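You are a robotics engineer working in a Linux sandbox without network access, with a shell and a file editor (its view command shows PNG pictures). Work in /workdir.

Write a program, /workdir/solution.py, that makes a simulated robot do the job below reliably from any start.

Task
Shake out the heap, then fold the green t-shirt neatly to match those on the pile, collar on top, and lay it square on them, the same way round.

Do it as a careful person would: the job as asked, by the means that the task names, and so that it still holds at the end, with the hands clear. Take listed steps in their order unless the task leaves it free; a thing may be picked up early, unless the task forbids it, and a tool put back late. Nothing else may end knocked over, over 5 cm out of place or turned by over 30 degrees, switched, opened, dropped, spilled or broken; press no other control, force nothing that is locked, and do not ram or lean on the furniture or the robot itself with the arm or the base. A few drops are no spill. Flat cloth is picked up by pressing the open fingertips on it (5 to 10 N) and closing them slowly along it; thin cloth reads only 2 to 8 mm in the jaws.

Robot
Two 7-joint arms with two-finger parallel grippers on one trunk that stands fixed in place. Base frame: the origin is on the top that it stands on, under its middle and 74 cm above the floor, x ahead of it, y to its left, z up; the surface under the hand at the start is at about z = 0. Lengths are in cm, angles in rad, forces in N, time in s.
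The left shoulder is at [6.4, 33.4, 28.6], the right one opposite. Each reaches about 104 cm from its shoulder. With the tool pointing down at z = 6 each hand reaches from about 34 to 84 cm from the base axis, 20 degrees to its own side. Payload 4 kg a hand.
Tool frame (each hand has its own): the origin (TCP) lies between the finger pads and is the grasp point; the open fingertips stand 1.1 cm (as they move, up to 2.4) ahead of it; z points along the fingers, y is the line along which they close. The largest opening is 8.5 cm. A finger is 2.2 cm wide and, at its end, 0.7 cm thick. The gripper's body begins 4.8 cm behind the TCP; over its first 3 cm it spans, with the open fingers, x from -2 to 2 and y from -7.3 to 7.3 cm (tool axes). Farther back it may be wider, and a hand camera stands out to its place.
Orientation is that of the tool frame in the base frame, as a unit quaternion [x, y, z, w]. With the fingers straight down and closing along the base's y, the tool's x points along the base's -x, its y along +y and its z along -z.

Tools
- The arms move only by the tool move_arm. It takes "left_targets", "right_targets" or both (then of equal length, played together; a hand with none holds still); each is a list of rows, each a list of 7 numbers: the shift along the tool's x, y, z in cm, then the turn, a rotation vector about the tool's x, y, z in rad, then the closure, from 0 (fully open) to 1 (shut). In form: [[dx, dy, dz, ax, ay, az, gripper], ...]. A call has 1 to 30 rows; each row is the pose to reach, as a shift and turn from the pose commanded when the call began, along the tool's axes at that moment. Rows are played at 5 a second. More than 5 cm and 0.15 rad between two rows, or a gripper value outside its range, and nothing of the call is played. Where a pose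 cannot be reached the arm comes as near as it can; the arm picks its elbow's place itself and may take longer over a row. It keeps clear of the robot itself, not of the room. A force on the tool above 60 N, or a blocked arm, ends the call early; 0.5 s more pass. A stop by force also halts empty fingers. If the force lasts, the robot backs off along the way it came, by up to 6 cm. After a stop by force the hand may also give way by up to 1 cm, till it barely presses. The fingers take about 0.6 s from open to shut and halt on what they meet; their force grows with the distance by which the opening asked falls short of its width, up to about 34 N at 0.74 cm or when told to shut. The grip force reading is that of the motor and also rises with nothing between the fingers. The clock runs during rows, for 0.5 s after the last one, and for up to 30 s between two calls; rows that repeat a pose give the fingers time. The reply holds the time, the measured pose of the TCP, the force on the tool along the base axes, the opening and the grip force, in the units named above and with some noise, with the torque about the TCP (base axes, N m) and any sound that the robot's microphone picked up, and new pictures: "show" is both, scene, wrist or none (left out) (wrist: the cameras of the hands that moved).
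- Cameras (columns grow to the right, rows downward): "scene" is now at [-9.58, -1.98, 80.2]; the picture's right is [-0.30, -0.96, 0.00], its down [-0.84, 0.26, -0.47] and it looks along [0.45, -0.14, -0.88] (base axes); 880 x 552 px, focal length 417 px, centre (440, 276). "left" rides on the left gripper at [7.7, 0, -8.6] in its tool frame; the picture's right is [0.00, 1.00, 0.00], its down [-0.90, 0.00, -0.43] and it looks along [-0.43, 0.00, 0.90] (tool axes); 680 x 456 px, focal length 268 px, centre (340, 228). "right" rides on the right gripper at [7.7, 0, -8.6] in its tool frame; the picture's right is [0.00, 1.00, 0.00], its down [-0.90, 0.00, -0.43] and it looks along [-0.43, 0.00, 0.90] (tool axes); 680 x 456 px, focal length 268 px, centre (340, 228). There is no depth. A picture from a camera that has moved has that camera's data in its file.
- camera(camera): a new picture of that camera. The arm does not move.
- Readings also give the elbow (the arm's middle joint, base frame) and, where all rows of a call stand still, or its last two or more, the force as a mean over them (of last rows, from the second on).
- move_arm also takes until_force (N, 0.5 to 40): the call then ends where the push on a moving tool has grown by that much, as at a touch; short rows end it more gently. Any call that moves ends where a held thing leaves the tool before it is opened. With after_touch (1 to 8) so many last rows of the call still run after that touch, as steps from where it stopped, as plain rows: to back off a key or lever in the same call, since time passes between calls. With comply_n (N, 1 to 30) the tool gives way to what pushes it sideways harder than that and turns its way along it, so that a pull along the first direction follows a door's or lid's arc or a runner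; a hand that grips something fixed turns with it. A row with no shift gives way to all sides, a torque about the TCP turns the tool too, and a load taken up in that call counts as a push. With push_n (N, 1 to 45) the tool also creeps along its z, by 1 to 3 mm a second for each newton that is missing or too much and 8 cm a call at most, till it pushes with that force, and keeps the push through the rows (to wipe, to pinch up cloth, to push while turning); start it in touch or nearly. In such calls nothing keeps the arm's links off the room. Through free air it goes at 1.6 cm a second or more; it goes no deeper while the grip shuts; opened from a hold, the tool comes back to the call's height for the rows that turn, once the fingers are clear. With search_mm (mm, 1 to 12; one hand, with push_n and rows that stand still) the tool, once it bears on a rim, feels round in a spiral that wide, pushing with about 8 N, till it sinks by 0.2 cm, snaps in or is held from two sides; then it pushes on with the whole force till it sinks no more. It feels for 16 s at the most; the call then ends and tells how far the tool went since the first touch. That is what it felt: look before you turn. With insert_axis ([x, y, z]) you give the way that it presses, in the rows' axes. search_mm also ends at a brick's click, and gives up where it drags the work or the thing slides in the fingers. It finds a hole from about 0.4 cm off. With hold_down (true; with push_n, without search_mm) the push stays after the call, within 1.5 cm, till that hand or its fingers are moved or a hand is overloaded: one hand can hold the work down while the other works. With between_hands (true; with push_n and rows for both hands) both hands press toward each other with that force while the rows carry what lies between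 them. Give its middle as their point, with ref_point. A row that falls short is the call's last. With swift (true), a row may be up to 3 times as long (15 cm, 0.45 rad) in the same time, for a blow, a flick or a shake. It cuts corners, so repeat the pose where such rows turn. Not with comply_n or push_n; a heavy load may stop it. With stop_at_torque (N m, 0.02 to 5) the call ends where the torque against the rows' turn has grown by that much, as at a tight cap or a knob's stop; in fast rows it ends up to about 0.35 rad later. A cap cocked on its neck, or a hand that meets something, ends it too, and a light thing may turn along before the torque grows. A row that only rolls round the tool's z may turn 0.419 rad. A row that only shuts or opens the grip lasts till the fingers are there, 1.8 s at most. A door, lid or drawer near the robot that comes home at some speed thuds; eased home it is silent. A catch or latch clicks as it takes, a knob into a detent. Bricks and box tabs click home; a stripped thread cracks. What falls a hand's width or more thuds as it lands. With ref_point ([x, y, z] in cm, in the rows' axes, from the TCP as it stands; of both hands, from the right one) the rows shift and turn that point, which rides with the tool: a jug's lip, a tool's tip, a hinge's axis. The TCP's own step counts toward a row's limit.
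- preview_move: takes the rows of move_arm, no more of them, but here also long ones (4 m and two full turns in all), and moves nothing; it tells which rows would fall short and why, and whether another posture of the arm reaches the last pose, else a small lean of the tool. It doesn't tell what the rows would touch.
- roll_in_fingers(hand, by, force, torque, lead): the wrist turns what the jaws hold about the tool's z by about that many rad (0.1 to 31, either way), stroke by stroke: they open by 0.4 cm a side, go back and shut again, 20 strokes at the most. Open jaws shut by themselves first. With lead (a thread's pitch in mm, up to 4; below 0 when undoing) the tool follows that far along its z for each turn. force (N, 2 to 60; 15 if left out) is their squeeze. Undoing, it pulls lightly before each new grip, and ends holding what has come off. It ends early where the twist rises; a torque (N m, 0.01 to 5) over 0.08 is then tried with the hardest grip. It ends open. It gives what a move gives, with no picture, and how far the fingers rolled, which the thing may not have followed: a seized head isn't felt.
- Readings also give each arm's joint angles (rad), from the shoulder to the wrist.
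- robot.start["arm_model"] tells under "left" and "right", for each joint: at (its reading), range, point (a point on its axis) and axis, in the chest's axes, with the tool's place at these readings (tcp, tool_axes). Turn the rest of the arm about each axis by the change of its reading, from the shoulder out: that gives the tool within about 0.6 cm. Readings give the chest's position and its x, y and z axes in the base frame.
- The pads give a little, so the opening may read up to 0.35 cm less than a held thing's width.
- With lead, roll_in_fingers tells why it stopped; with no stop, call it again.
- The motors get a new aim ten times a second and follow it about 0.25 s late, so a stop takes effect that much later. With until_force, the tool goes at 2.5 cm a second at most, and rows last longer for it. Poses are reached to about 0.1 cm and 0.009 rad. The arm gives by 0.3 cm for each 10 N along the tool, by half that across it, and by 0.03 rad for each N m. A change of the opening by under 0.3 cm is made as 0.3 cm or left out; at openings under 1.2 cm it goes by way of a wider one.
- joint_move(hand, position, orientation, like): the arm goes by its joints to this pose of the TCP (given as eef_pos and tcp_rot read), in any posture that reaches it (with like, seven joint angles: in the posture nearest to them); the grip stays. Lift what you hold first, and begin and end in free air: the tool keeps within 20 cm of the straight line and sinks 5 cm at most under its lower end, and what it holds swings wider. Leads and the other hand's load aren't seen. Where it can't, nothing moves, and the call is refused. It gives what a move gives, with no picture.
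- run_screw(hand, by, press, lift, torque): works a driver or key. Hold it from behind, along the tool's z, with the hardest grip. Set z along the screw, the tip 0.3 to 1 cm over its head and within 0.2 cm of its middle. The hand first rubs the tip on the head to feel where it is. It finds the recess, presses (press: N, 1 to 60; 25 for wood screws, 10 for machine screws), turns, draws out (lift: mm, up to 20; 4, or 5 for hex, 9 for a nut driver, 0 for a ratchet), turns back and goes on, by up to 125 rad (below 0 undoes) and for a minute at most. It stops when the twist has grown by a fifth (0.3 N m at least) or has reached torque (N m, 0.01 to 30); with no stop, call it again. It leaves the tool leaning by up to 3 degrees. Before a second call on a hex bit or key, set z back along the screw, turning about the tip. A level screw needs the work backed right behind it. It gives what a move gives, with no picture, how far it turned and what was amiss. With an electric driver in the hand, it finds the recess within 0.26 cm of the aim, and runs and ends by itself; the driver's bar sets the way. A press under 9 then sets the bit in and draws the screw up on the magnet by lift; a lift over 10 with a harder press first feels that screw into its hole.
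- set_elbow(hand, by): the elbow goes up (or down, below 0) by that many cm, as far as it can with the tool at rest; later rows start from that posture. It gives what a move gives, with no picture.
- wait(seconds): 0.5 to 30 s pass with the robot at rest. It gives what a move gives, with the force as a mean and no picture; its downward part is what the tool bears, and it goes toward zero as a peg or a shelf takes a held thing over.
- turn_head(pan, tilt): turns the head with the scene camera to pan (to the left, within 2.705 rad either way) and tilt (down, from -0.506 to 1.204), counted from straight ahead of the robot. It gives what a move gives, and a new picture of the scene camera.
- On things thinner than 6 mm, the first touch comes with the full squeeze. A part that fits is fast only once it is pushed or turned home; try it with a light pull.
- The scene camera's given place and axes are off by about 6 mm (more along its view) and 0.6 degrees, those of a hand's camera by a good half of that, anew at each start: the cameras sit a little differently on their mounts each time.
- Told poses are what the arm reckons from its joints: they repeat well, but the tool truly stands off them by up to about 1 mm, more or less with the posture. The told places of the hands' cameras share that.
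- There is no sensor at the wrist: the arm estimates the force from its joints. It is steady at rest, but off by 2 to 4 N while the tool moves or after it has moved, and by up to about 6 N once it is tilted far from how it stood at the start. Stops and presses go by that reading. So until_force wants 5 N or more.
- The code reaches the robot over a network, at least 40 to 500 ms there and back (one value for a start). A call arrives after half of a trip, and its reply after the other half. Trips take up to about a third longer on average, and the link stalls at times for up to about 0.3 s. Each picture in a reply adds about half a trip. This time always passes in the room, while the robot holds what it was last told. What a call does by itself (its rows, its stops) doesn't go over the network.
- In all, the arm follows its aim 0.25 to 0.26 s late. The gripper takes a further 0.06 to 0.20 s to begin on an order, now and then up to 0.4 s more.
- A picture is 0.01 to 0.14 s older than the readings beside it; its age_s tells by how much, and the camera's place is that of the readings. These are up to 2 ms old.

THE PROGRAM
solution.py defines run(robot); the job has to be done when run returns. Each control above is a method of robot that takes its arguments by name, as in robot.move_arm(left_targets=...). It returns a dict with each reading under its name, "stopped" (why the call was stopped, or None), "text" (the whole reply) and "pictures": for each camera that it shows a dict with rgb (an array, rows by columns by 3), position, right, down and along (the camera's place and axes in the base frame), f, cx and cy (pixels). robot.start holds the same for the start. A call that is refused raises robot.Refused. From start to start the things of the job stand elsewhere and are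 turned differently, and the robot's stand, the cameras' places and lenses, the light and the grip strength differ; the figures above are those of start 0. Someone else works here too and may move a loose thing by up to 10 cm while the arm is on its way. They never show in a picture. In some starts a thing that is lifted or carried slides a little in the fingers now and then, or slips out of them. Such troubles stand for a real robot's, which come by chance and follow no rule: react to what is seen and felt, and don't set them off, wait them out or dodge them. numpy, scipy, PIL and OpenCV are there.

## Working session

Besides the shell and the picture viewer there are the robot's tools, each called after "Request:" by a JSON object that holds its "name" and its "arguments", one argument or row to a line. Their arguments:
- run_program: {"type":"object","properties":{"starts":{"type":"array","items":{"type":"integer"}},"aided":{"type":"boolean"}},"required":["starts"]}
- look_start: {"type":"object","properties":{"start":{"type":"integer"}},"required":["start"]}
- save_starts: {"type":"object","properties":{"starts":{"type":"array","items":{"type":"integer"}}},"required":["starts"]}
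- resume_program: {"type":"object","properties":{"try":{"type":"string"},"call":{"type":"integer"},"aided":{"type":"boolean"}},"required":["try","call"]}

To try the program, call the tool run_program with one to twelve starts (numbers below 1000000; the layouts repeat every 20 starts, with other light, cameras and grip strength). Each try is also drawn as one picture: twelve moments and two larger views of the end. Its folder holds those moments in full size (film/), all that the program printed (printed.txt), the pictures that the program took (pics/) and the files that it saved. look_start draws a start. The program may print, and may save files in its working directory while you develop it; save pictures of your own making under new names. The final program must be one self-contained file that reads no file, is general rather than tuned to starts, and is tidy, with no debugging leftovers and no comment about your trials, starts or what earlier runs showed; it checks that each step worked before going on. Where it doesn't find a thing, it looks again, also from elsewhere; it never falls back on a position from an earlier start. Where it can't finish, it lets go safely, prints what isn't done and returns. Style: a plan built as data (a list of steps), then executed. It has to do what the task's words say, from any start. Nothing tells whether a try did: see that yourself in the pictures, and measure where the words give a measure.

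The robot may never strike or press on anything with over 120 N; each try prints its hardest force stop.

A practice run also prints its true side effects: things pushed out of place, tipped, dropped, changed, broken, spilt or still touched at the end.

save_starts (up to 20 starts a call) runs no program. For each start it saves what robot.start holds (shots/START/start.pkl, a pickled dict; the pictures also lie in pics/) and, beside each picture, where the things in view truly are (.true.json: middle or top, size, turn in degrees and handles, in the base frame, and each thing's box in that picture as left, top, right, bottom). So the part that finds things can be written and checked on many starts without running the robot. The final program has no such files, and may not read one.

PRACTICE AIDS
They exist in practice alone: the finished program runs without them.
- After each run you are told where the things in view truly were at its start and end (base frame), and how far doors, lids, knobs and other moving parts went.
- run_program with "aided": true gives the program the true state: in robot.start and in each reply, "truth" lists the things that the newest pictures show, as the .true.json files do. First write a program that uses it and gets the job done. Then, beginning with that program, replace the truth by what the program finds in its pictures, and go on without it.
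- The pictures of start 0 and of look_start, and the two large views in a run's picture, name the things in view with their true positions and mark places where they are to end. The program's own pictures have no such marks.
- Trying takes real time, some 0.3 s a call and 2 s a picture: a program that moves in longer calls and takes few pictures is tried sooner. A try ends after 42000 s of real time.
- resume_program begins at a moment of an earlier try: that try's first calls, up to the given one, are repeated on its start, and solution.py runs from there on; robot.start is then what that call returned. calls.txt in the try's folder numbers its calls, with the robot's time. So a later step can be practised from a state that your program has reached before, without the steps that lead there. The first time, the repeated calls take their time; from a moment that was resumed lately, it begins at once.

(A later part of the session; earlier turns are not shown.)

View /workdir/runs/027_start89/film.png

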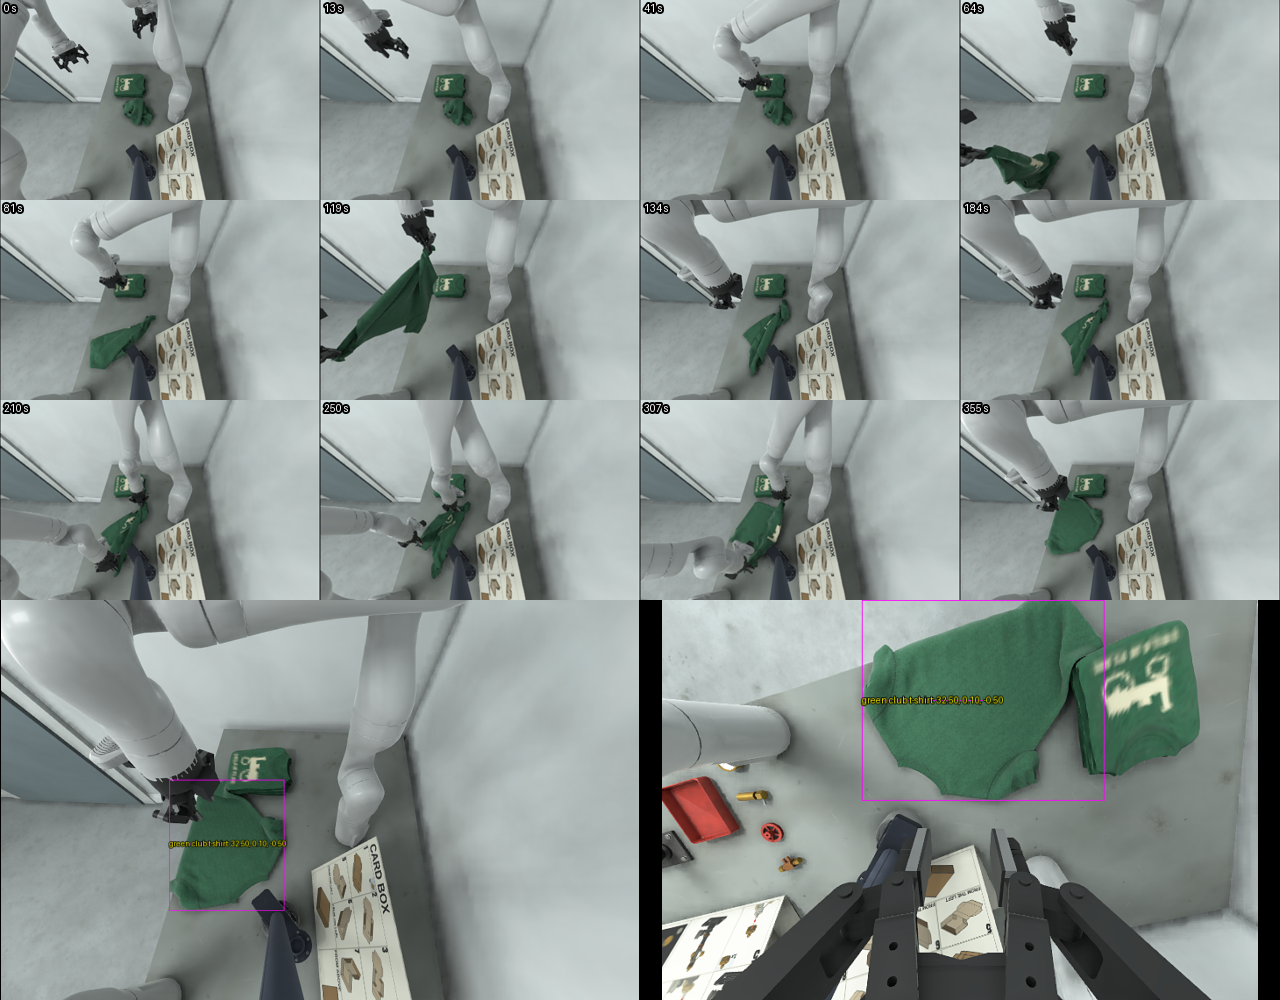

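View /workdir/runs/027_start95/film.png

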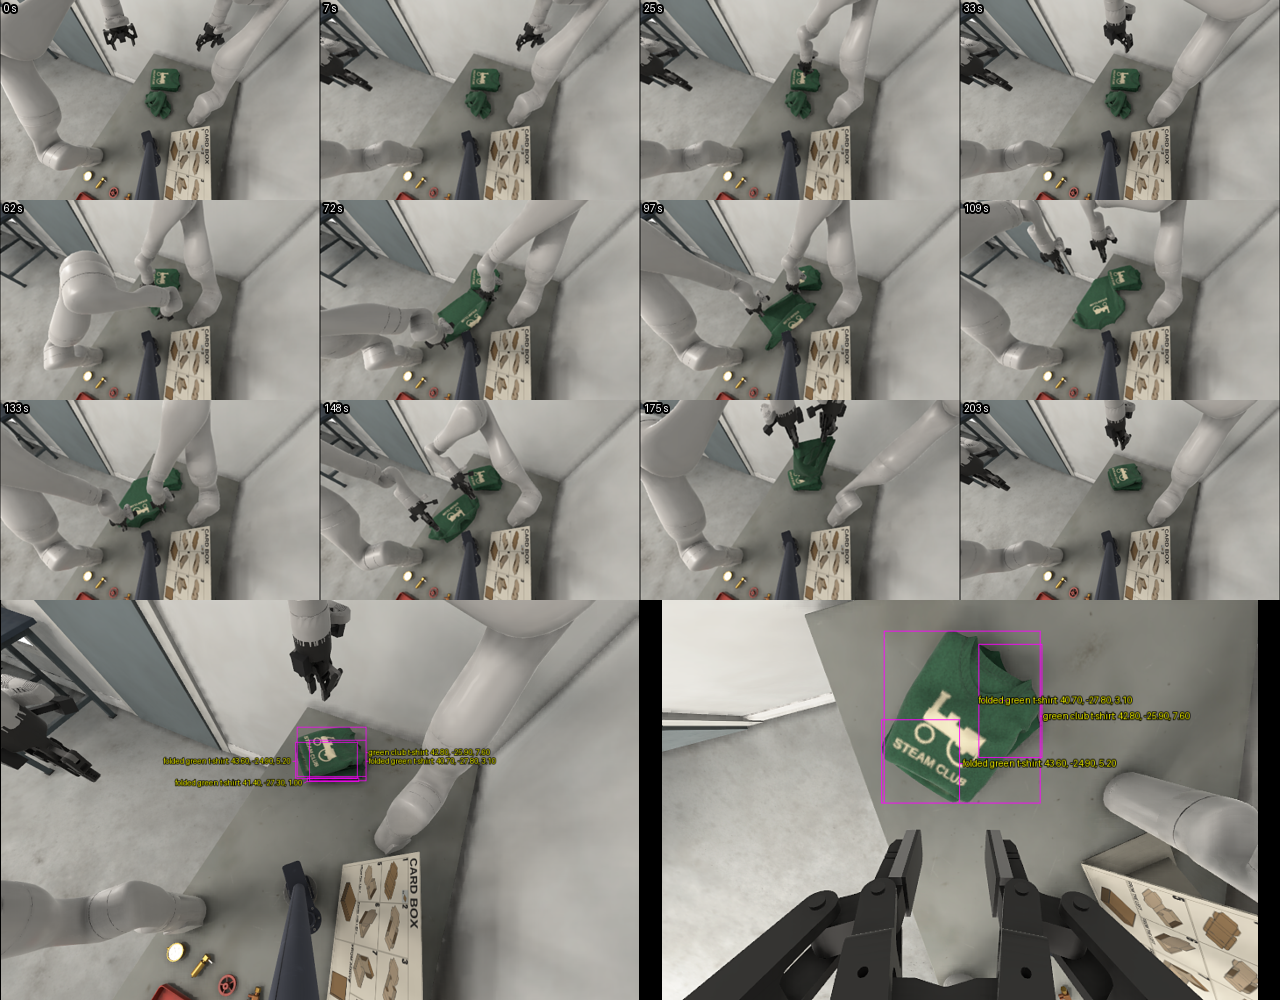

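```bash
cp /workdir/solution.py /workdir/dev/final_027_as_of_0928.py; cd /workdir/dev; wc -l c?.py; cat c1.py c2.py
```

```text
  271 c1.py
  205 c2.py
  377 c3.py
   41 c4.py
   16 cl.py
  910 total
"""Shake out a t-shirt, fold it like those on the pile and lay it on them.

Every stage is a pinch with both hands, a lift that lets the cloth hang flat, and a laying path.
A path that turns back half way leaves a fold, with the part laid first underneath.
Lengths are in cm and angles in degrees; a heading is counted from the base's x towards its y.
"""
from collections import namedtuple
from contextlib import suppress

import cv2
import numpy as np
from scipy.ndimage import gaussian_filter1d
from scipy.optimize import least_squares
from scipy.spatial.transform import Rotation as Rot

HANDS = ("left", "right")
SIDE = {"left": 1, "right": -1}
UP = np.array([0.0, 0.0, 1.0])

# The robot.
SHOULDER = {"left": np.array([6.4, 33.4, 28.6]), "right": np.array([6.4, -33.4, 28.6])}
WRIST_REACH = (26.0, 69.0)      # from the shoulder to the wrist
UPPER_ARM, FOREARM = 42.1, 31.4
ELBOW_BACK = {"left": 20.0, "right": 3.0}       # how far it may swing behind the shoulder
WRIST_BEND = 114
HEAD = np.array([-15.0, 0.0, 79.0])
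WRIST = 31.0                    # from the wrist to the TCP
TIP = 2.4                       # from the TCP to the shut fingertips
OPENING = 8.5
CAMERA = np.array([7.7, 0.0, -8.6 - TIP])       # from the fingertips, in the tool's axes


class Trouble(Exception):
    """A step did not work; the text says what was seen or felt."""


# ---------------------------------------------------------------- geometry

def heading(angle):
    return np.array([np.cos(np.radians(angle)), np.sin(np.radians(angle)), 0.0])


def bearing(v):
    return float(np.degrees(np.arctan2(v[1], v[0])))


def wrap(angle):
    return (angle + 180) % 360 - 180


def level(p, z=0.0):
    return np.array([p[0], p[1], z], float)


def span(a, b):
    return float(np.hypot(a[0] - b[0], a[1] - b[1]))


class Frame(namedtuple("Frame", "origin angle")):
    """A place and a heading; at() counts along the heading, to its left and upward."""

    def at(self, along=0.0, left=0.0, up=0.0):
        along, left, up = (np.asarray(v, float)[..., None] for v in (along, left, up))
        return self.origin + along * heading(self.angle) + left * heading(self.angle + 90) + up * UP

    def moved(self, along=0.0, left=0.0, up=0.0):
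        return Frame(self.at(along, left, up), self.angle)

    def turned(self, angle):
        return Frame(self.origin, self.angle + angle)

    def local(self, p):
        d = np.asarray(p) - self.origin
        return d @ heading(self.angle), d @ heading(self.angle + 90)


class Pose(namedtuple("Pose", "tip yaw lean", defaults=(np.zeros(3),))):
    """A hand: where its shut fingertips are, the heading of its camera side, and how far
    (the length of lean) and which way its fingers point off straight down."""

    @classmethod
    def of(cls, tcp, axes):
        z = axes[:, 2]
        lean = heading(bearing(z)) * np.degrees(np.arctan2(np.hypot(z[0], z[1]), -z[2]))
        upright = Rot.from_rotvec(-np.radians(np.cross(lean, UP))).apply(axes[:, 0])
        return cls(tcp + TIP * z, bearing(upright), lean)

    @property
    def axes(self):
        x = heading(self.yaw)
        upright = np.column_stack([x, np.cross(x, UP), -UP])
        return Rot.from_rotvec(np.radians(np.cross(self.lean, UP))).as_matrix() @ upright

    @property
    def tcp(self):
        return self.tip - TIP * self.axes[:, 2]

    def lifted(self, height):
        return self._replace(tip=self.tip + height * UP)

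    def backed(self, distance):
        return self._replace(tip=self.tip - distance * self.axes[:, 2])

    def roll(self, hand):
        """The wrist's turn from its middle position."""
        return wrap(self.yaw - bearing(self.tip - SHOULDER[hand]))

    def in_reach(self, hand, jaws_level=False):
        """The same pose, leaned just enough for the arm to reach it with the elbow forward and clear of the head."""
        pose, outward = self, heading(bearing(self.tip - SHOULDER[hand]))
        if jaws_level:
            outward = heading(self.yaw) * np.copysign(1, outward @ heading(self.yaw))
        for _ in range(55):
            fingers = pose.axes[:, 2]
            wrist = pose.tcp - WRIST * fingers
            arm = wrist - SHOULDER[hand]
            reach = np.linalg.norm(arm)
            rise = np.arcsin(arm[2] / reach) + np.arccos(min(1, (UPPER_ARM ** 2 + reach ** 2 - FOREARM ** 2) / (2 * UPPER_ARM * reach)))
            elbow = UPPER_ARM * (np.cos(rise) * heading(bearing(arm)) + np.sin(rise) * UP)
            if reach < WRIST_REACH[0] or UPPER_ARM * np.cos(rise) < -ELBOW_BACK[hand]:
                pose = pose._replace(lean=pose.lean - outward)
            elif reach > WRIST_REACH[1] or (arm - elbow) @ fingers < FOREARM * np.cos(np.radians(WRIST_BEND)):
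                pose = pose._replace(lean=pose.lean + outward)
            elif np.linalg.norm(wrist - HEAD) < 18:
                pose = pose._replace(lean=pose.lean - heading(bearing(wrist - HEAD)))
            else:
                break
        return pose

    def towards(self, goal, hand, t):
        """The pose part of the way to goal; the wrist turns the way that avoids its stop."""
        swing = wrap(bearing(goal.tip - SHOULDER[hand]) - bearing(self.tip - SHOULDER[hand]))
        turn = goal.roll(hand) - self.roll(hand) + swing
        if abs(wrap(turn)) < 20:
            turn = wrap(turn)
        return Pose(self.tip + (goal.tip - self.tip) * t, self.yaw + turn * t,
                    self.lean + (goal.lean - self.lean) * t)


class Arm:
    """Kinematics of one arm, to name its elbow-up posture for a pose."""

    def __init__(self, start, hand):
        model, chest = start["arm_model"][hand], np.array(start["chest position"])
        self.hand, self.zero, self.range = hand, np.array(model["at"]), np.array(model["range"])
        self.points, self.axes = np.array(model["point"]) + chest, np.array(model["axis"])
        self.tcp, self.tool = np.array(model["tcp"]) + chest, Rot.from_matrix(np.array(model["tool_axes"]).T)

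    def forward(self, q):
        turn, shift, points, axes = Rot.identity(), np.zeros(3), [], []
        for point, axis, angle in zip(self.points, self.axes, q - self.zero):
            points.append(turn.apply(point) + shift)
            axes.append(turn.apply(axis))
            joint = Rot.from_rotvec(axis * angle)
            shift, turn = shift + turn.apply(point - joint.apply(point)), turn * joint
        return turn.apply(self.tcp) + shift, turn * self.tool, np.array(points), np.array(axes)

    def posture(self, pose):
        side, goal = SIDE[self.hand], Rot.from_matrix(pose.axes)
        outward = bearing(pose.tcp - WRIST * pose.axes[:, 2] - SHOULDER[self.hand])
        q = np.array([np.radians(90 + wrap(-side * outward - 90)), 0.5, 0, 1.5, 0, 1.1, 0])
        tcp, tool, _, _ = self.forward(q)
        q[6] = -side * np.radians(wrap(pose.yaw - Pose.of(tcp, tool.as_matrix()).yaw))
        for _ in range(25):
            tcp, tool, points, axes = self.forward(q)
            error = np.r_[(pose.tcp - tcp) / 100, 0.3 * (goal * tool.inv()).as_rotvec()]
            jacobian = np.vstack([np.cross(axes, (tcp - points) / 100).T, 0.3 * axes.T])
            jacobian[:, 2] = 0
            step = jacobian.T @ np.linalg.solve(jacobian @ jacobian.T + 1e-4 * np.eye(6), error)
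            q = np.clip(q + step * 0.3 / max(0.3, np.abs(step).max()), *self.range.T)
        return q


# ---------------------------------------------------------------- motion

class Leg(namedtuple("Leg", "poses opening rows", defaults=(None, 1))):
    """A straight piece of a move: goals by hand, the opening at its end, and its least number of rows."""


def lifted(poses, height):
    return {h: pose.lifted(height) for h, pose in poses.items()}


def backed(poses, distance):
    return {h: pose.backed(distance) for h, pose in poses.items()}


class Hands:
    """Moves both hands along legs, and keeps the newest readings and the trail of poses that they have passed."""

    def __init__(self, robot):
        self.robot, self.readings, self.trail = robot, robot.start, []
        self.opening = {h: OPENING * float(not self.shut(h)) for h in HANDS}

    def pose(self, hand):
        axes = Rot.from_quat(self.readings[hand + "_tcp_rot"]).as_matrix()
        return Pose.of(np.array(self.readings[hand + "_eef_pos"], float), axes)

    def poses(self):
        return {h: self.pose(h) for h in HANDS}

    def width(self, hand):
        return self.readings[hand + "_width"]

    def shut(self, hand):
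        return self.width(hand) < 1.5

    def rows(self, legs, step, turn):
        hands = list(legs[0].poses)
        now = {h: (self.pose(h), self.opening[h]) for h in hands}
        rows = []
        for leg in legs:
            goal = {h: (leg.poses[h].in_reach(h), now[h][1] if leg.opening is None else leg.opening) for h in hands}
            count = leg.rows
            for h in hands:
                way = [now[h][0].towards(goal[h][0], h, t) for t in np.linspace(0, 1, 7)]
                for a, b in zip(way, way[1:]):
                    angle = np.degrees(Rot.from_matrix(a.axes.T @ b.axes).magnitude())
                    count = max(count, int(np.ceil(6 * max(np.linalg.norm(b.tcp - a.tcp) / step, angle / turn))))
            for t in np.arange(1, count + 1) / count:
                rows.append({h: (now[h][0].towards(goal[h][0], h, t), now[h][1] + (goal[h][1] - now[h][1]) * t)
                             for h in hands})
            now = goal
        return rows

    def play(self, rows, options):
        """Plays the rows in one call; returns how far from the last one the hands are then."""
        targets = {}
        for h in rows[0]:
            here = self.pose(h)
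            targets[h + "_targets"] = [
                [*(here.axes.T @ (pose.tcp - here.tcp)).tolist(),
                 *Rot.from_matrix(here.axes.T @ pose.axes).as_rotvec().tolist(),
                 float(np.clip(1 - opening / OPENING, 0, 1))] for pose, opening in (row[h] for row in rows)]
        self.readings = self.robot.move_arm(**targets, **options)
        gaps = np.array([max(np.linalg.norm(self.pose(h).tip - row[h][0].tip) for h in row) for row in rows])
        passed = rows[:np.flatnonzero(gaps < gaps.min() + 0.5)[-1] + 1]
        self.trail += [{**self.poses(), **{h: row[h][0] for h in row}} for row in passed]
        self.opening.update({h: opening for h, (_, opening) in passed[-1].items()})
        return gaps[-1]

    def move(self, *legs, step=4.6, **options):
        """Plays the legs, step cm a row at most. With until_force it tells whether the move was stopped."""
        rows = self.rows(legs, *((11, 18) if "swift" in options else (step, 7.8)))
        for first in range(0, len(rows), 30):
            gap = self.play(rows[first:first + 30], options)
            if self.readings["stopped"] and "until_force" in options:
                return True
            if self.readings["stopped"] or gap > 2.5:
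                raise Trouble(self.readings["stopped"] or "an arm fell short of its goal")
        return False

    def travel(self, hand, pose):
        """Takes an empty hand through free air to the pose: by its joints, or else feeling its way along a line."""
        pose, here = pose.in_reach(hand), self.pose(hand)
        if np.linalg.norm(pose.tip - here.tip) < 0.5 and np.allclose(pose.axes, here.axes, atol=0.03):
            return
        try:
            self.readings = self.robot.joint_move(
                hand=hand, position=pose.tcp.tolist(), orientation=Rot.from_matrix(pose.axes).as_quat().tolist(),
                like=Arm(self.robot.start, hand).posture(pose).tolist())
        except self.robot.Refused:
            self.move(Leg({hand: pose}), until_force=15.0)
        if self.readings["stopped"]:
            raise Trouble(self.readings["stopped"])

    def look_down(self, hand, spot, yaw, height=48.0):
        """A picture from that height straight above the spot."""
        pose = Pose(np.zeros(3), yaw, 7.5 * heading(yaw))
        self.travel(hand, pose._replace(tip=level(spot, height) - pose.axes @ CAMERA))
        return self.robot.camera(camera=hand)["pictures"][hand]


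# ---------------------------------------------------------------- seeing

CELL = 0.2      # of a top view


def project(picture, points):
    """The column, row and depth at which a picture shows the points."""
    d = np.asarray(points) - picture["position"]
    depth = np.maximum(d @ picture["along"], 1e-3)
    return np.stack([picture["cx"] + picture["f"] * (d @ picture["right"]) / depth,
                     picture["cy"] + picture["f"] * (d @ picture["down"]) / depth], -1)


def disc(radius):
    size = 2 * int(round(radius / CELL)) + 1
    return cv2.getStructuringElement(cv2.MORPH_ELLIPSE, (size, size))


def outlines(mask, radius):
    """The outlines of a mask whose gaps have been closed by a disc of that radius."""
    return cv2.findContours(cv2.morphologyEx(mask, cv2.MORPH_CLOSE, disc(radius)), cv2.RETR_EXTERNAL, cv2.CHAIN_APPROX_NONE)[0]


class Patch(namedtuple("Patch", "points outline emblem")):
    """A piece of green cloth from above: its points, those round its edge and those of its print."""

    @property
    def area(self):
        return len(self.points) * CELL ** 2

    @property
    def middle(self):
        return self.points.mean(axis=0)

    def covers(self, spot, margin):
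        """Whether the spot lies that far inside the outline."""
        to_cloth, to_rim = (np.linalg.norm(points - spot, axis=1).min() for points in (self.points, self.outline))
        return to_cloth < CELL and to_rim > margin

    def edge(self, frame, lefts):
        """Where the cloth ends along the frame's heading, on lines that far to its left (0 if they miss it)."""
        along, left = frame.local(self.outline)
        crossings = [along[(abs(left - offset) < 0.75 * CELL) & (along > 0)] for offset in np.atleast_1d(lefts)]
        return np.array([c.min() + CELL if len(c) else 0.0 for c in crossings])


def pile_pixels(picture, green, pile):
    """The part of a picture that shows the pile; green at its rim goes to the pile or to other cloth, whichever is nearer."""
    inner, outer = (cv2.fillConvexPoly(np.zeros(green.shape, np.uint8),
                                       cv2.convexHull(project(picture, pile.corners(margin)).astype(np.int32)), 1)
                    for margin in (-1.5, 1.5))
    green = green.astype(np.uint8)
    other = cv2.morphologyEx(green & (1 - outer), cv2.MORPH_OPEN, np.ones((7, 7), np.uint8))
    seeds = np.select([inner > 0, green == 0, other > 0], [1, 2, 3]).astype(np.int32)
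    parts = cv2.watershed(np.dstack([255 * (green | inner)] * 3), seeds)
    return cv2.dilate((parts == 1).astype(np.uint8), np.ones((3, 3), np.uint8)) > 0


def patches(picture, around, radius, pile=None):
    """The pieces of green cloth near a point, taken to lie at its height; the largest comes first."""
    red, green, blue = cv2.split(cv2.GaussianBlur(picture["rgb"].astype(np.float32), (0, 0), 0.9))
    greenness = (green - 0.65 * red - 0.35 * blue) / (green + 12)
    greenness -= np.median(greenness[green >= np.median(green)])
    if pile is not None:
        greenness[pile_pixels(picture, greenness > 0.14, pile)] = 0
    steps = np.arange(-radius, radius, CELL)
    grid = Frame(np.asarray(around, float), 0).at(steps[:, None], steps[None, :])
    pixels = project(picture, grid).astype(np.float32)
    greenness, light = (cv2.remap(layer, pixels, None, cv2.INTER_LINEAR) for layer in (greenness, red))
    cloth = cv2.morphologyEx((greenness > 0.14).astype(np.uint8), cv2.MORPH_OPEN, disc(0.2))
    found = []
    for contour in outlines(cloth, 0.6):
        inside = cv2.drawContours(np.zeros_like(cloth), [contour], 0, 1, -1)
        if inside.sum() * CELL ** 2 > 15:
            usual = np.median(light[(inside & cloth) > 0])
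            core = cv2.erode(inside, disc(0.6)) > 0
            emblem = core & (light > 2.1 * usual) & (greenness < 0.14)
            rim = max(outlines(inside, 1.2), key=len)       # bridges lettering that reaches the edge
            found.append(Patch(grid[inside > 0], grid[rim[:, 0, 1], rim[:, 0, 0]], grid[emblem]))
    return sorted(found, key=lambda patch: -patch.area)


def largest(picture, around, radius, pile):
    found = patches(picture, around, radius, pile)
    if not found or found[0].area < 100:
        raise Trouble("the green shirt is not in view")
    return found[0]


def lined_up(points, angles, ways=(0,)):
    """The heading, of those given, across which the points fall into the sharpest lines."""
    def sharpness(angle):
        depths = [points @ heading(angle + way) / CELL for way in ways]
        counts = [gaussian_filter1d(np.bincount((d - d.min()).astype(int) + 6, minlength=300) * 1.0, 1.5) for d in depths]
        return sum(c @ c for c in counts)
    return float(max(angles, key=sharpness))


def printed(picture, around, radius=30, pile=None, reach=100):
    """The piece of cloth with the most print within reach of the point."""
    found = [patch._replace(emblem=patch.emblem[np.linalg.norm(patch.emblem - around, axis=1) < reach])
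             for patch in patches(picture, around, radius, pile)]
    found = [patch for patch in found if len(patch.emblem) * CELL ** 2 > 8]
    if not found:
        raise Trouble("no printed green cloth is in view")
    return max(found, key=lambda patch: len(patch.emblem))


class Block(namedtuple("Block", "frame length width")):
    """A box on the table, with its frame in the middle of its top. A pile's frame heads away from the collar."""

    @classmethod
    def of(cls, patch):
        middle = patch.emblem.mean(axis=0)
        near = patch.outline[np.linalg.norm(patch.outline - middle, axis=1) < 16]
        angle = lined_up(near, np.arange(0, 90, 0.5), (0, 90))
        lines = np.arange(-6, 6.1, 0.5)
        frame = min((Frame(middle, wrap(angle + turn)) for turn in (0, 90, 180, 270)),
                    key=lambda f: np.median(patch.edge(f, lines)))      # the print lies nearest to the fold
        fold, collar = np.median(patch.edge(frame, lines)), np.percentile(patch.edge(frame.turned(180), lines), 90)
        frame = frame.moved((fold - collar) / 2)
        sides = [np.percentile(patch.edge(frame.turned(turn), lines), 35) for turn in (90, -90)]
        left, right = np.minimum(sides, min(sides) + 1.5)               # other cloth may touch one side
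        return cls(frame.moved(0, (left - right) / 2), fold + collar, left + right)

    @property
    def top(self):
        return float(self.frame.origin[2])

    def corners(self, margin=0.0):
        along, left, up = np.meshgrid([-1, 1], [-1, 1], [-self.top, 0])
        return self.frame.at(along * (self.length / 2 + margin), left * (self.width / 2 + margin), up).reshape(-1, 3)

    def distance(self, points):
        along, left = self.frame.local(points)
        out = np.stack([abs(along) - self.length / 2, abs(left) - self.width / 2, points[..., 2] - self.top])
        return np.linalg.norm(np.maximum(out, 0), axis=0) + np.minimum(out.max(axis=0), 0)


def locate_print(pictures, around):
    """From several views by one camera: the middle of a print, and the pixels by which that camera is off."""
    seen = [project(picture, printed(picture, around).emblem.mean(axis=0)) for picture in pictures]

    def misses(x):
        return np.concatenate([project(picture, x[:3]) + x[3:] - pixel for picture, pixel in zip(pictures, seen)])
    fit = least_squares(misses, np.r_[around, 0, 0])
    if np.abs(fit.fun).max() > 2 or np.abs(fit.x[3:]).max() > 14:
        raise Trouble("the views of the pile do not agree")
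    return fit.x[:3], fit.x[3:]


def heap_ends(patch, angle=None):
    """The two ends of a heap, left one first, each as a frame that heads out of the heap. They are the sleeves:
    the points farthest apart, or those farthest to each side of a shirt that was laid along that heading."""
    if angle is None:
        apart = np.linalg.norm(patch.outline[:, None] - patch.outline[None], axis=2)
        tips = sorted(patch.outline[list(np.unravel_index(apart.argmax(), apart.shape))], key=lambda p: p @ heading(-25))
    else:
        tips = [patch.outline[np.argmax(patch.outline @ heading(angle + turn))] for turn in (90, -90)]
    corners = [patch.points[np.linalg.norm(patch.points - tip, axis=1) < 3.0].mean(axis=0) for tip in tips]
    return [Frame(corner, bearing(corner - patch.middle)) for corner in corners]


def print_frame(shirt, angle):
    """The middle of the print's collar end, on a shirt that lies with its hem roughly towards that heading."""
    frame = Frame(shirt.emblem.mean(axis=0), lined_up(shirt.emblem, angle + np.arange(-15, 15.1, 0.5)))
    along, left = frame.local(shirt.emblem)
    return frame.moved(np.percentile(along, 0.5), np.percentile(left, (1, 99)).mean())


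def straight_edge(shirt, frame, half):
    """The edge ahead of the frame, as a frame on it that heads out of the cloth, and how far it is from straight."""
    lefts = np.arange(-half, half + 0.1, 0.5)
    ends = shirt.edge(frame, lefts)
    slope, middle = np.polyfit(lefts, ends, 1)
    return frame.moved(middle).turned(-np.degrees(np.arctan(slope))), float(np.abs(ends - middle - slope * lefts).max())


def sides(shirt, frame):
    """The frame moved sideways to the middle of the cloth, and the cloth's width there."""
    left, right = (np.median(shirt.edge(frame.turned(turn), np.arange(-1.5, 1.6, 0.5))) for turn in (90, -90))
    return frame.moved(0, (left - right) / 2), left + right


def collar_tips(shirt, frame):
    """The two ends of the neckline, by hand; the frame lies on the print and heads towards the hem."""
    along, left = frame.local(shirt.outline)
    tips = {h: shirt.outline[np.argmax(0.25 * SIDE[h] * left - along - 9 * (abs(left) > 10))] for h in HANDS}
    if span(*tips.values()) < 3:
        tips = {h: frame.at(-shirt.edge(frame.turned(180), -5.0 * SIDE[h])[0], 5.0 * SIDE[h]) for h in HANDS}
    return tips


def shoulders(shirt, frame, distance):
    """The points of the shoulder seams that lie that far from the ends of the neckline, by hand."""
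    found = {}
    for h, tip in collar_tips(shirt, frame).items():
        along, left = Frame(tip, frame.angle).local(shirt.outline)
        ring = (abs(np.hypot(along, left) - distance) < CELL) & (SIDE[h] * left > 0)
        if not ring.any():
            raise Trouble("a shoulder does not show")
        found[h] = shirt.outline[ring][np.argmin(along[ring])]
    return found
```

```bash
cd /workdir/dev; cat c3.py c4.py
```

```text
# ---------------------------------------------------------------- the place of work

# Points of a hand that is ready to pinch, from its fingertips in the tool's axes.
HAND = np.array([[sx * x, sy * y, -back] for sx in (-1, 0, 1) for sy in (-1, 0, 1) for x, y, back in
                 ((1.1, 2.4, 0), (1.3, 2.9, 3.8), (1.8, 4.6, 5.8), (2, 6.3, 8), (2, 6.3, 10.5), (3.8, 3.8, 12.5),
                  (4.5, 4.5, 20))] + [[x, y, -back] for x in (6, 9.7) for y in (-2, 2) for back in (9, 13)])
FOOT = (5.5, 9.0)       # radius and height of the foot of the head's mast
MAST = (Block(Frame(np.array([-4, 0, 14.0]), 0), 21.6, 6.4), Block(Frame(np.array([-7, 0, 90.0]), 0), 19, 5))
TABLE = Frame(33 * heading(45), 45)                         # on the front edge of the robot's top, heading off it
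AISLE = Frame(np.zeros(3), bearing(SHOULDER["left"]))       # from the mast to the left arm's base
WORK = 25                                                   # the heading across the top in front of the robot

# Where the left hand waits while the right one looks, and where the right one waits while the left passes the mast.
IN_FRONT, BEHIND = Pose(np.array([34.0, 34.0, 36.0]), -40), Pose(np.array([-20.0, 25.0, 36.0]), 170)
PASSING, ASIDE = Pose(AISLE.at(15, 0, 38), -100), Pose(np.array([30.0, -12.0, 36.0]), -30)

PINCH = 3.2             # the opening from which two layers are pinched
CLOTH = 0.4             # the height of a shirt that lies flat
TILT = -55              # the fingers' lean as they lay the shoulders down
PRINT_DEPTH = 8.5       # from the collar's tips to the print
SIDE_FOLD = 9.2         # from the shirt's middle line to the fold on its left
GRIPS = {"left": 2.2, "right": 15.2}        # from the half fold to where each hand takes that side


def approach(pose):
    """The points that a hand sweeps while it comes in along its fingers."""
    return np.vstack([pose.backed(distance).tip + HAND @ pose.axes.T for distance in range(0, 16, 2)])


def off_mast(points):
    foot = np.maximum(np.hypot(points[:, 0], points[:, 1]) - FOOT[0], points[:, 2] - FOOT[1])
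    return min(foot.min(), *(np.maximum(block.distance(points), FOOT[1] - points[:, 2]).min() for block in MAST))


def half_apart(poses):
    return span(poses["left"].tip, poses["right"].tip) / 2


def in_aisle(spot):
    return span(spot, SHOULDER["left"]) < 24


def check_place(spot):
    if TABLE.local(spot)[0] > 0 or max(span(spot, shoulder) for shoulder in SHOULDER.values()) > 72:
        raise Trouble("the shirt lies where the hands cannot take it")


class Lane(namedtuple("Lane", "frame room cameras", defaults=({"left": -90, "right": -90},))):
    """A line along which the shirt is laid, how far the hands may go on it, and to which side each hand's camera is."""

    def abreast(self, along, up, half, lean=0.0):
        """Both hands side by side, with the jaws along the lane and the fingers leaned that way."""
        frame, along = self.frame, np.clip(along, -self.room, self.room)
        return {h: Pose(frame.at(along, SIDE[h] * half, up), frame.angle + self.cameras[h], lean * heading(frame.angle))
                for h in HANDS}


def in_line(frame, left, up):
    """Both hands on a line along a half-folded shirt, with the jaws across it; the frame lies on its fold."""
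    ahead, across = heading(frame.angle), heading(frame.angle - 90) * np.clip(-2.2 * left, 0, 20)
    right = Pose(frame.at(-GRIPS["right"], left, up), frame.angle, 7 * ahead + across).in_reach("right")
    return {"right": right,
            "left": Pose(frame.at(-GRIPS["left"], left, up), frame.angle, (right.lean @ ahead - 18) * ahead + across)}


class Site(namedtuple("Site", "hem collar hang fold cramped")):
    """The lanes for laying the hem flat, for laying the collar flat, for hanging by the shoulders and for the half fold."""

    @classmethod
    def beside(cls, pile):
        """In front of the robot, if the pile leaves room there; else in the aisle and on the pile's own top."""
        rightward = heading(TABLE.angle - 90)
        room = (pile.corners() @ rightward).min()
        if room > 22:
            hem, collar, fold = (Frame(np.array([x, y, 0.0]) + np.clip(room - needs, -6, 0) * rightward, angle)
                                 for x, y, angle, needs in ((32, 1, WORK, 39), (15, 0, 0, 35), (17, 1, WORK, 34)))
            return cls(Lane(hem, 16), Lane(collar, 34), Lane(fold.moved(5), 0), Lane(fold, 21), False)
        outward, inward = {"left": 90, "right": -90}, {"left": -90, "right": 90}
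        fold = Lane(pile.frame.moved(6.2 - pile.length / 2, -4.5), 21, inward)
        while off_mast(approach(fold.abreast(0, 1.6, 13, TILT)["left"])) < 1.6:
            fold = fold._replace(frame=fold.frame.moved(0, -0.5))
        return cls(Lane(AISLE.moved(20.5), 10, outward), Lane(AISLE.moved(9, 3), 16.5, outward),
                   Lane(fold.frame.moved(11, 4), 0, inward), fold, True)


# ---------------------------------------------------------------- the job

class Job:
    """The steps of the plan, and what they have found out so far."""

    def __init__(self, robot):
        self.robot, self.hands = robot, Hands(robot)
        self.camera_offset = np.zeros(2)
        self.pile = self.site = None
        self.handled = False        # whether the shirt has left the heap in which it was found
        self.laid_along = None      # the heading along which it was last laid out
        self.fold = None            # the half fold, as a frame that heads away from the collar
        self.length = None          # from there to the collar

    # -- looking

    def corrected(self, picture):
        return dict(picture, cx=picture["cx"] + self.camera_offset[0], cy=picture["cy"] + self.camera_offset[1])

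    def look(self, spot, roll=-70):
        """A picture from above by the right hand, with its wrist rolled that far and the left hand out of the way."""
        if in_aisle(spot) != (self.hands.pose("left").tip[0] < 0):
            self.hands.travel("right", ASIDE)
            self.hands.travel("left", PASSING)
        self.hands.travel("left", BEHIND if in_aisle(spot) else IN_FRONT)
        yaw = bearing(spot - SHOULDER["right"]) + (-15 if in_aisle(spot) else roll)
        return self.corrected(self.hands.look_down("right", spot, yaw))

    def search(self, find):
        """Looks round with the head until find makes something of the picture."""
        pan, tilt = self.robot.start["head pan, tilt"]
        for turn in (0, 0.6, -0.6, 1.3):
            try:
                return find(self.robot.turn_head(pan=pan + turn, tilt=tilt)["pictures"]["scene"])
            except Trouble as trouble:
                reason = trouble
                self.hands.travel("left", BEHIND if self.hands.pose("left").tip[0] < 0 else IN_FRONT)
        raise reason

    def see_shirt(self, spot):
        spot = level(spot, CLOTH)
        return printed(self.look(spot, -30), spot, 36, self.pile)

    # -- handling

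    def clearance(self, pose, mast_margin=-0.5):
        points = approach(pose)
        return min(off_mast(points) - mast_margin, self.pile.distance(points).min())

    def fit_in(self, hand, heap, end, outward_lean=8.0):
        """The pose for pinching an end of the heap that keeps the hand off the pile and the mast.
        Where the pile crowds that end, the pinch moves along the sleeve."""
        def choice(spot, turn, lean):
            outward = end.angle + 8 + turn
            yaw = outward + self.site.hem.cameras[hand] - 90 * SIDE[hand]
            pose = Pose(level(spot), yaw, -lean * heading(outward)).in_reach(hand, True)
            swing = abs(wrap(bearing(pose.backed(WRIST + 15).tip - SHOULDER[hand]) + 30 * SIDE[hand]))
            crowding = max(0.0, 1.2 - self.clearance(pose, 0.7)) + max(0.0, abs(pose.roll(hand)) - 165) + max(0.0, swing - 143) / 10
            cost = abs(turn) / 30 + abs(pose.lean @ heading(outward) + outward_lean) / 14 + crowding + crowding ** 2
            return cost + span(spot, end.origin) / 4, pose

        def best(spots):
            options = [choice(spot, turn, lean) for spot in spots for turn in range(-90, 91, 10) for lean in range(-24, 21, 4)]
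            return min(options, key=lambda option: option[0])[1]
        check_place(end.origin)
        pose = best([end.origin])
        if self.pile.distance(approach(pose)).min() < 0.7:
            spots = [end.at(-1.0, aside) for aside in (-1.4, 0, 1.4)]
            pose = best([end.origin] + [spot for spot in spots if heap.covers(spot, 0.9)])
        return pose

    def set_on(self, hand, pose, surface, opening):
        """The pose with the open fingertips on the surface, leaned about the jaws' line if the pile or the mast is near."""
        def leaned(angle):
            stance = Pose(level(pose.tip, surface), pose.yaw, pose.lean + angle * heading(pose.yaw)).in_reach(hand, True)
            return stance.lifted(np.abs(stance.axes[2, :2]) @ (1.1, opening / 2))
        best = max(map(leaned, sorted(range(-16, 17, 4), key=abs)), key=lambda stance: min(self.clearance(stance), -0.5))
        if self.clearance(best) < -1:
            raise Trouble("the pile or the mast leaves no room for the %s hand" % hand)
        return best

    def pinch(self, poses, surface, opening=PINCH):
        """Presses the open fingertips on the cloth, closes them along it and lifts it a little."""
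        poses = {h: self.set_on(h, pose, surface, opening) for h, pose in poses.items()}
        for hand in ("right", "left"):
            self.hands.travel(hand, poses[hand].backed(21))
        self.hands.move(Leg(backed(poses, 13), opening))
        widths = opening * np.array([1, 1, 0.67, 0.33, 0])
        heights = 0.1 - 0.022 * np.maximum(0, widths - 1) ** 2      # the tips close along an arc
        try:
            self.hands.move(Leg(lifted(poses, 1.2), opening), *(Leg(lifted(poses, z), w) for z, w in zip(heights, widths)),
                            Leg(lifted(poses, 0.25)), Leg(lifted(poses, 3.0)))
        finally:
            self.hands.trail = []
        self.check_hold()
        return poses

    def check_hold(self, least=0.08):
        empty = [h for h in HANDS if self.hands.width(h) < least]
        if empty:
            raise Trouble("too little cloth is in the %s hand" % " and the ".join(empty))

    def stretch(self, line, most):
        """Draws the hands apart, at most until the cloth between them is taut; returns half their distance then.
        line gives their poses for half their distance."""
        taut = self.hands.move(Leg(line(most)), step=0.5, until_force=5.0)
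        self.check_hold()
        return half_apart(self.hands.poses()) - 0.5 if taut else most

    def shake(self, line, heights):
        self.hands.move(*(Leg(line(height)) for height in heights for _ in range(2)), swift=True)
        self.check_hold()

    def lay(self, path, angle, step=4.6):
        """Follows the path, opens the jaws at its end and draws the hands straight up from the shirt, laid at that angle."""
        self.hands.move(*map(Leg, path), step=step)
        self.check_hold()
        end = path[-1]
        self.hands.move(Leg(lifted(end, 0.5), PINCH + 0.3), Leg(lifted(end, 1.5), rows=3), Leg(lifted(end, 15)))
        self.laid_along = angle

    def let_go(self):
        """Carries the shirt back the way it came, if it is held, opens the jaws and draws the hands clear."""
        hands = self.hands
        if any(map(hands.shut, HANDS)):
            if hands.trail:
                self.handled, self.laid_along = True, None
                with suppress(Trouble, self.robot.Refused):
                    hands.move(*map(Leg, hands.trail[::-1]))
            hands.move(Leg(hands.poses(), PINCH + 0.3, 4))
            if any(map(hands.shut, HANDS)):
                raise Trouble("the jaws do not open")
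        low = {h: pose for h, pose in hands.poses().items() if pose.tip[2] < 14}
        if low:
            hands.move(Leg(backed(low, 15)))

    # -- steps

    def find_pile(self):
        """Finds the pile by its print; views from three sides also tell how far the hand's camera is off."""
        spot = self.search(lambda picture: printed(picture, np.array([25.0, -10.0, 5.0]), 60)).emblem.mean(axis=0)
        self.camera_offset = np.zeros(2)
        spot = printed(self.look(spot), spot).emblem.mean(axis=0)
        aside = 12 * heading(bearing(spot - SHOULDER["right"]) + 35)
        pictures = [self.look(spot + aside), self.look(spot, -150), self.look(spot)]
        spot, self.camera_offset = locate_print(pictures, spot)
        self.pile = Block.of(printed(self.corrected(pictures[-1]), spot, reach=13))

    def feel_pile(self):
        """Finds the height of the pile's top by a light touch."""
        frame = self.pile.frame
        touch = {"right": Pose(frame.origin, bearing(frame.origin - SHOULDER["right"]) - 70)}
        self.hands.trail = []
        self.hands.move(Leg(lifted(touch, 2.8), 0.0), Leg(lifted(touch, 2.8), rows=2))
        felt = self.hands.move(Leg(lifted(touch, -2.0)), step=0.25, until_force=5.0)
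        top = self.hands.pose("right").tip[2] + 0.1
        self.hands.move(Leg(lifted(touch, 25), OPENING))
        if not felt or top > self.pile.top + 2.1:
            raise Trouble("the pile's top is not felt where it was seen")
        self.pile = self.pile._replace(frame=Frame(level(frame.origin, top), frame.angle))

    def measure_pile(self):
        """Measures the pile from straight above, and follows it if it has been moved."""
        pile = self.pile
        for _ in range(3):
            spot = pile.frame.origin
            picture = self.look(spot)
            pile = Block.of(printed(picture, printed(picture, spot, reach=13).emblem.mean(axis=0), reach=11))
            if span(pile.frame.origin, spot) < 3:
                break
        if not 12 < pile.width < pile.length < 30:
            raise Trouble("the pile's outline is not that of a folded shirt")
        self.pile, self.site = pile, Site.beside(pile)

    def shake_out(self):
        """Lifts the heap by its two ends, shakes it and lays it down with the hem flat."""
        heap = self.search(lambda picture: largest(picture, np.array([20.0, -5.0, 2.0]), 55, self.pile))
        spot, lane = level(heap.middle, CLOTH), self.site.hem
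        check_place(spot)
        heap = largest(self.look(spot, -135), spot, 35, self.pile)
        ends = heap_ends(heap, self.laid_along)
        left = self.fit_in("left", heap, ends[0])
        right = self.fit_in("right", heap, ends[1], 8 + max(0.0, left.lean @ heading(ends[0].angle)) / 2)
        poses = self.pinch({"left": left, "right": right}, -0.1)
        half = np.clip(half_apart(poses), 12, 20.5) if self.handled else 20.5
        self.handled = True
        self.hands.move(Leg(backed(poses, 16)), Leg(lane.abreast(-1, 37.6, half)))
        half = self.stretch(lambda half: lane.abreast(-1, 37.6, half), 23.4)
        self.shake(lambda up: lane.abreast(-1, up, half), (31.6, 41.6, 31.6, 39.6))
        path = ((4, 33, 0), (1.5, 30.5, 0), (-10, 17.9, 1.2), (-13, 14.6, 1.7), (-16, 8.6, 3.5))
        self.lay([lane.abreast(along, up, max(half - slack, 11)) for along, up, slack in path], lane.frame.angle)

    def spread(self):
        """Lifts the shirt by its hem, shakes it and lays it down with the shoulders flat."""
        laid, lane = self.site.hem.frame, self.site.collar
        spot = laid.at(-3, 0, CLOTH)
        shirt = largest(self.look(spot, -30), spot, 36, self.pile)
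        hem, bow = straight_edge(shirt, Frame(shirt.middle, laid.angle), 9)
        middle, width = sides(shirt, hem.moved(-5))
        if bow > 3 or not 24 < width < 36 or abs(hem.angle - laid.angle) > 25:
            raise Trouble("the hem does not lie open")
        if shirt.area < 21 * width:     # a bunched shirt hangs short, and would be laid beyond the top's edge
            lane = lane._replace(room=min(lane.room, 16.5))
        half = width / 2 - 2.8
        poses = self.pinch({h: Pose(middle.at(shirt.edge(middle, SIDE[h] * half)[0] - 3.5, SIDE[h] * half),
                                    middle.angle + lane.cameras[h]) for h in HANDS}, 0.0)
        half = half_apart(poses)
        rise = [lane._replace(frame=middle).abreast(-5, 15, half)]
        if self.site.cramped:       # drags the rolled-up shoulders out, so that the sleeves fall behind the shirt
            rise = [lane.abreast(16, up, half) for up in (20, 43)]
        self.hands.move(*map(Leg, rise), Leg(lane.abreast(8, 43, half - 0.2)))
        half = self.stretch(lambda half: lane.abreast(8, 43, half), half + 1)
        self.shake(lambda up: lane.abreast(8, up, half), (47, 40, 47, 44))
        path = ((0, 44), (1.5, 38), (12, 25.5), (16.5, 21), (27, 11), (33.5, 7))
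        self.lay([lane.abreast(along, up, half) for along, up in path], lane.frame.angle)
        if self.site.cramped:       # takes the right hand from beside the left arm's base
            self.hands.move(Leg(lane.abreast(6, 34, half)))

    def halve(self):
        """Lifts the shirt by its shoulders and lays its upper half back over the lower one."""
        laid, hang, lane = self.site.collar.frame, self.site.hang, self.site.fold
        shirt = self.see_shirt(laid.at(11))
        frame = print_frame(shirt, laid.angle)
        seams = shoulders(shirt, frame, 7.7 if self.site.cramped else 8.5)
        if not 19 < span(*seams.values()) < 31 or abs(frame.local(sum(seams.values()) / 2)[1]) > 2.4:
            raise Trouble("the shoulders do not lie open")
        if self.site.cramped and frame.local(seams["left"])[1] > 11.1:      # keeps a turned-back sleeve out of the jaws
            seams["left"] = shoulders(shirt, frame, 5.7)["left"]
        poses = self.pinch({h: Pose(seams[h] + 2.3 * heading(frame.angle), frame.angle + lane.cameras[h])
                            for h in HANDS}, 0.0)
        half = half_apart(poses)
        taken = lane._replace(frame=Frame((poses["left"].tip + poses["right"].tip) / 2, frame.angle))
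        self.hands.move(Leg(taken.abreast(5, 15, half)), Leg(taken.abreast(5, 42 + hang.frame.origin[2], half - 0.2)),
                        Leg(hang.abreast(0, 42, half - 0.2)))
        half = self.stretch(lambda half: hang.abreast(0, 42, half), half + 1)
        self.shake(lambda up: hang.abreast(0, up, half), (46, 39, 46, 42))
        path = ((-2.2, 40, 0), (-0.7, 35, 0), (8.3, 27, 0), (20.8, 15, 0),
                (13, 13, 0.3), (6, 9, 0.7), (0.7, 4.5, 1), (0, 1.6, 1))
        path = [lane.abreast(along, up, half - 0.3 * (up < 10), TILT * part) for along, up, part in path]
        if self.site.cramped:       # the right side hangs down beside the pile: that hand lags, with its wrist drawn in
            for poses, lag in zip(path, (0, 0, 3, 3, 2, 1, 0, 0)):
                tip, yaw, lean = poses["right"]
                poses["right"] = Pose(tip - lag * heading(lane.frame.angle), yaw, lean + 12 * heading(lane.frame.angle - 90))
        self.lay(path, lane.frame.angle, step=3.3)

    def measure_half(self):
        """Finds the half fold, and checks that it is straight and gives the length of the shirts on the pile."""
        end, cramped = self.site.fold.frame, self.site.cramped
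        if cramped:
            spot = self.pile.frame.at(up=2 * CLOTH)
            shirt = printed(self.look(spot), spot)
        else:
            self.measure_pile()
            shirt = self.see_shirt(end.at(4))
        frame = print_frame(shirt, end.angle)
        aside = frame.local(self.pile.frame.origin)[1] if cramped else 0.0
        edge, bow = straight_edge(shirt, frame.moved(0, aside), 8.5)
        self.fold = Frame(edge.at(0, -aside), (edge.angle + frame.angle) / 2)
        self.length = PRINT_DEPTH + frame.local(self.fold.origin)[0]
        crooked = bow > 1.5 or abs(self.length - self.pile.length) > 2.2 or abs(edge.angle - frame.angle) > 9
        if crooked and not cramped:
            raise Trouble("the half fold is not straight, or not as long as the pile")

    def take_side(self):
        """Pinches both halves along the line on which the shirt's left side is to fold."""
        surface, opening = (self.pile.top, 6.2) if self.site.cramped else (0.0, 4.8)    # cloth gathers less on cloth
        self.pinch(in_line(self.fold, SIDE_FOLD, 0), surface, opening)
        self.check_hold(0.33)

    def stack(self):
        """Lifts the shirt by that line, which folds its left side, and lays it on the pile so that the right one folds under."""
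        fold, goal = self.fold, self.pile.frame.moved(self.length / 2 - 0.45)
        midway = Frame((fold.origin + goal.origin) / 2, fold.angle + wrap(goal.angle - fold.angle) / 2)
        self.hands.move(Leg(in_line(fold, SIDE_FOLD - 3, 14)), Leg(in_line(fold, SIDE_FOLD - 14, 36)),
                        Leg(in_line(midway, 4, 37.6)), Leg(in_line(goal, 8.8, 35.5)), Leg(in_line(goal, 8.8, 35.5), rows=2))
        self.check_hold()
        self.hands.move(Leg(in_line(goal, 6.9, 34)), Leg(in_line(goal, -10.1, 17.5)), step=3)
        path = ((-5.1, 14), (-0.6, 7.5), (3.9, 3.2), (7.4, 1.7))
        self.lay([in_line(goal, left, up) for left, up in path], goal.angle, step=2.5)

    def inspect(self):
        """Compares the outline and the print of the stack with the pile as it was."""
        pile, frame = self.pile, self.pile.frame.moved(up=1.8)
        self.hands.move(Leg({"left": self.hands.pose("left").lifted(12)}))
        stack = printed(self.look(frame.origin), frame.origin, reach=13)
        emblem = print_frame(stack, frame.angle)
        over = [stack.edge(frame.turned(turn), np.arange(-8, 8.1, 0.5)).max() - size / 2
                for turn, size in ((0, pile.length), (180, pile.length), (90, pile.width), (270, pile.width))]
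        if abs(frame.local(emblem.origin)[1]) > 2 or abs(emblem.angle - frame.angle) > 8 or max(over) > 2.5:
            raise Trouble("the shirt does not lie square on the pile")


# ---------------------------------------------------------------- the plan

FIND, SHAKE, SPREAD, HALVE, CHECK = "find the pile", "shake out the heap", "spread the shirt", "fold it in half", "check the fold"
Step = namedtuple("Step", "name action back")       # back: the steps to go on from after a first, second, ... failure
PLAN = [
    Step(FIND, Job.find_pile, [FIND, FIND]),
    Step("feel the pile's height", Job.feel_pile, [FIND, FIND]),
    Step("measure the pile", Job.measure_pile, [FIND, FIND]),
    Step(SHAKE, Job.shake_out, [SHAKE, SHAKE, SHAKE]),
    Step(SPREAD, Job.spread, [SPREAD, SHAKE, SHAKE]),
    Step(HALVE, Job.halve, [HALVE, HALVE, SHAKE]),
    Step(CHECK, Job.measure_half, [CHECK, SHAKE]),
    Step("take it by its side", Job.take_side, [CHECK, CHECK]),
    Step("fold its sides under and lay it on the pile", Job.stack, [SHAKE]),
    Step("get it square on the pile", Job.inspect, []),
]


def run(robot):
    job, names = Job(robot), [step.name for step in PLAN]
    ways_back = {step.name: list(step.back) for step in PLAN}
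    index = 0
    while index < len(PLAN):
        step = PLAN[index]
        try:
            step.action(job)
            index += 1
            continue
        except (Trouble, robot.Refused) as trouble:
            print("Could not %s: %s." % (step.name, trouble))
        try:
            job.let_go()
        except (Trouble, robot.Refused) as trouble:
            print("Could not draw the hands clear: %s." % trouble)
            break
        if not ways_back[step.name]:
            break
        index = names.index(ways_back[step.name].pop(0))
    print("Not done: %s." % "; ".join(names[index:]) if index < len(PLAN) else "The shirt lies folded on the pile.")
```

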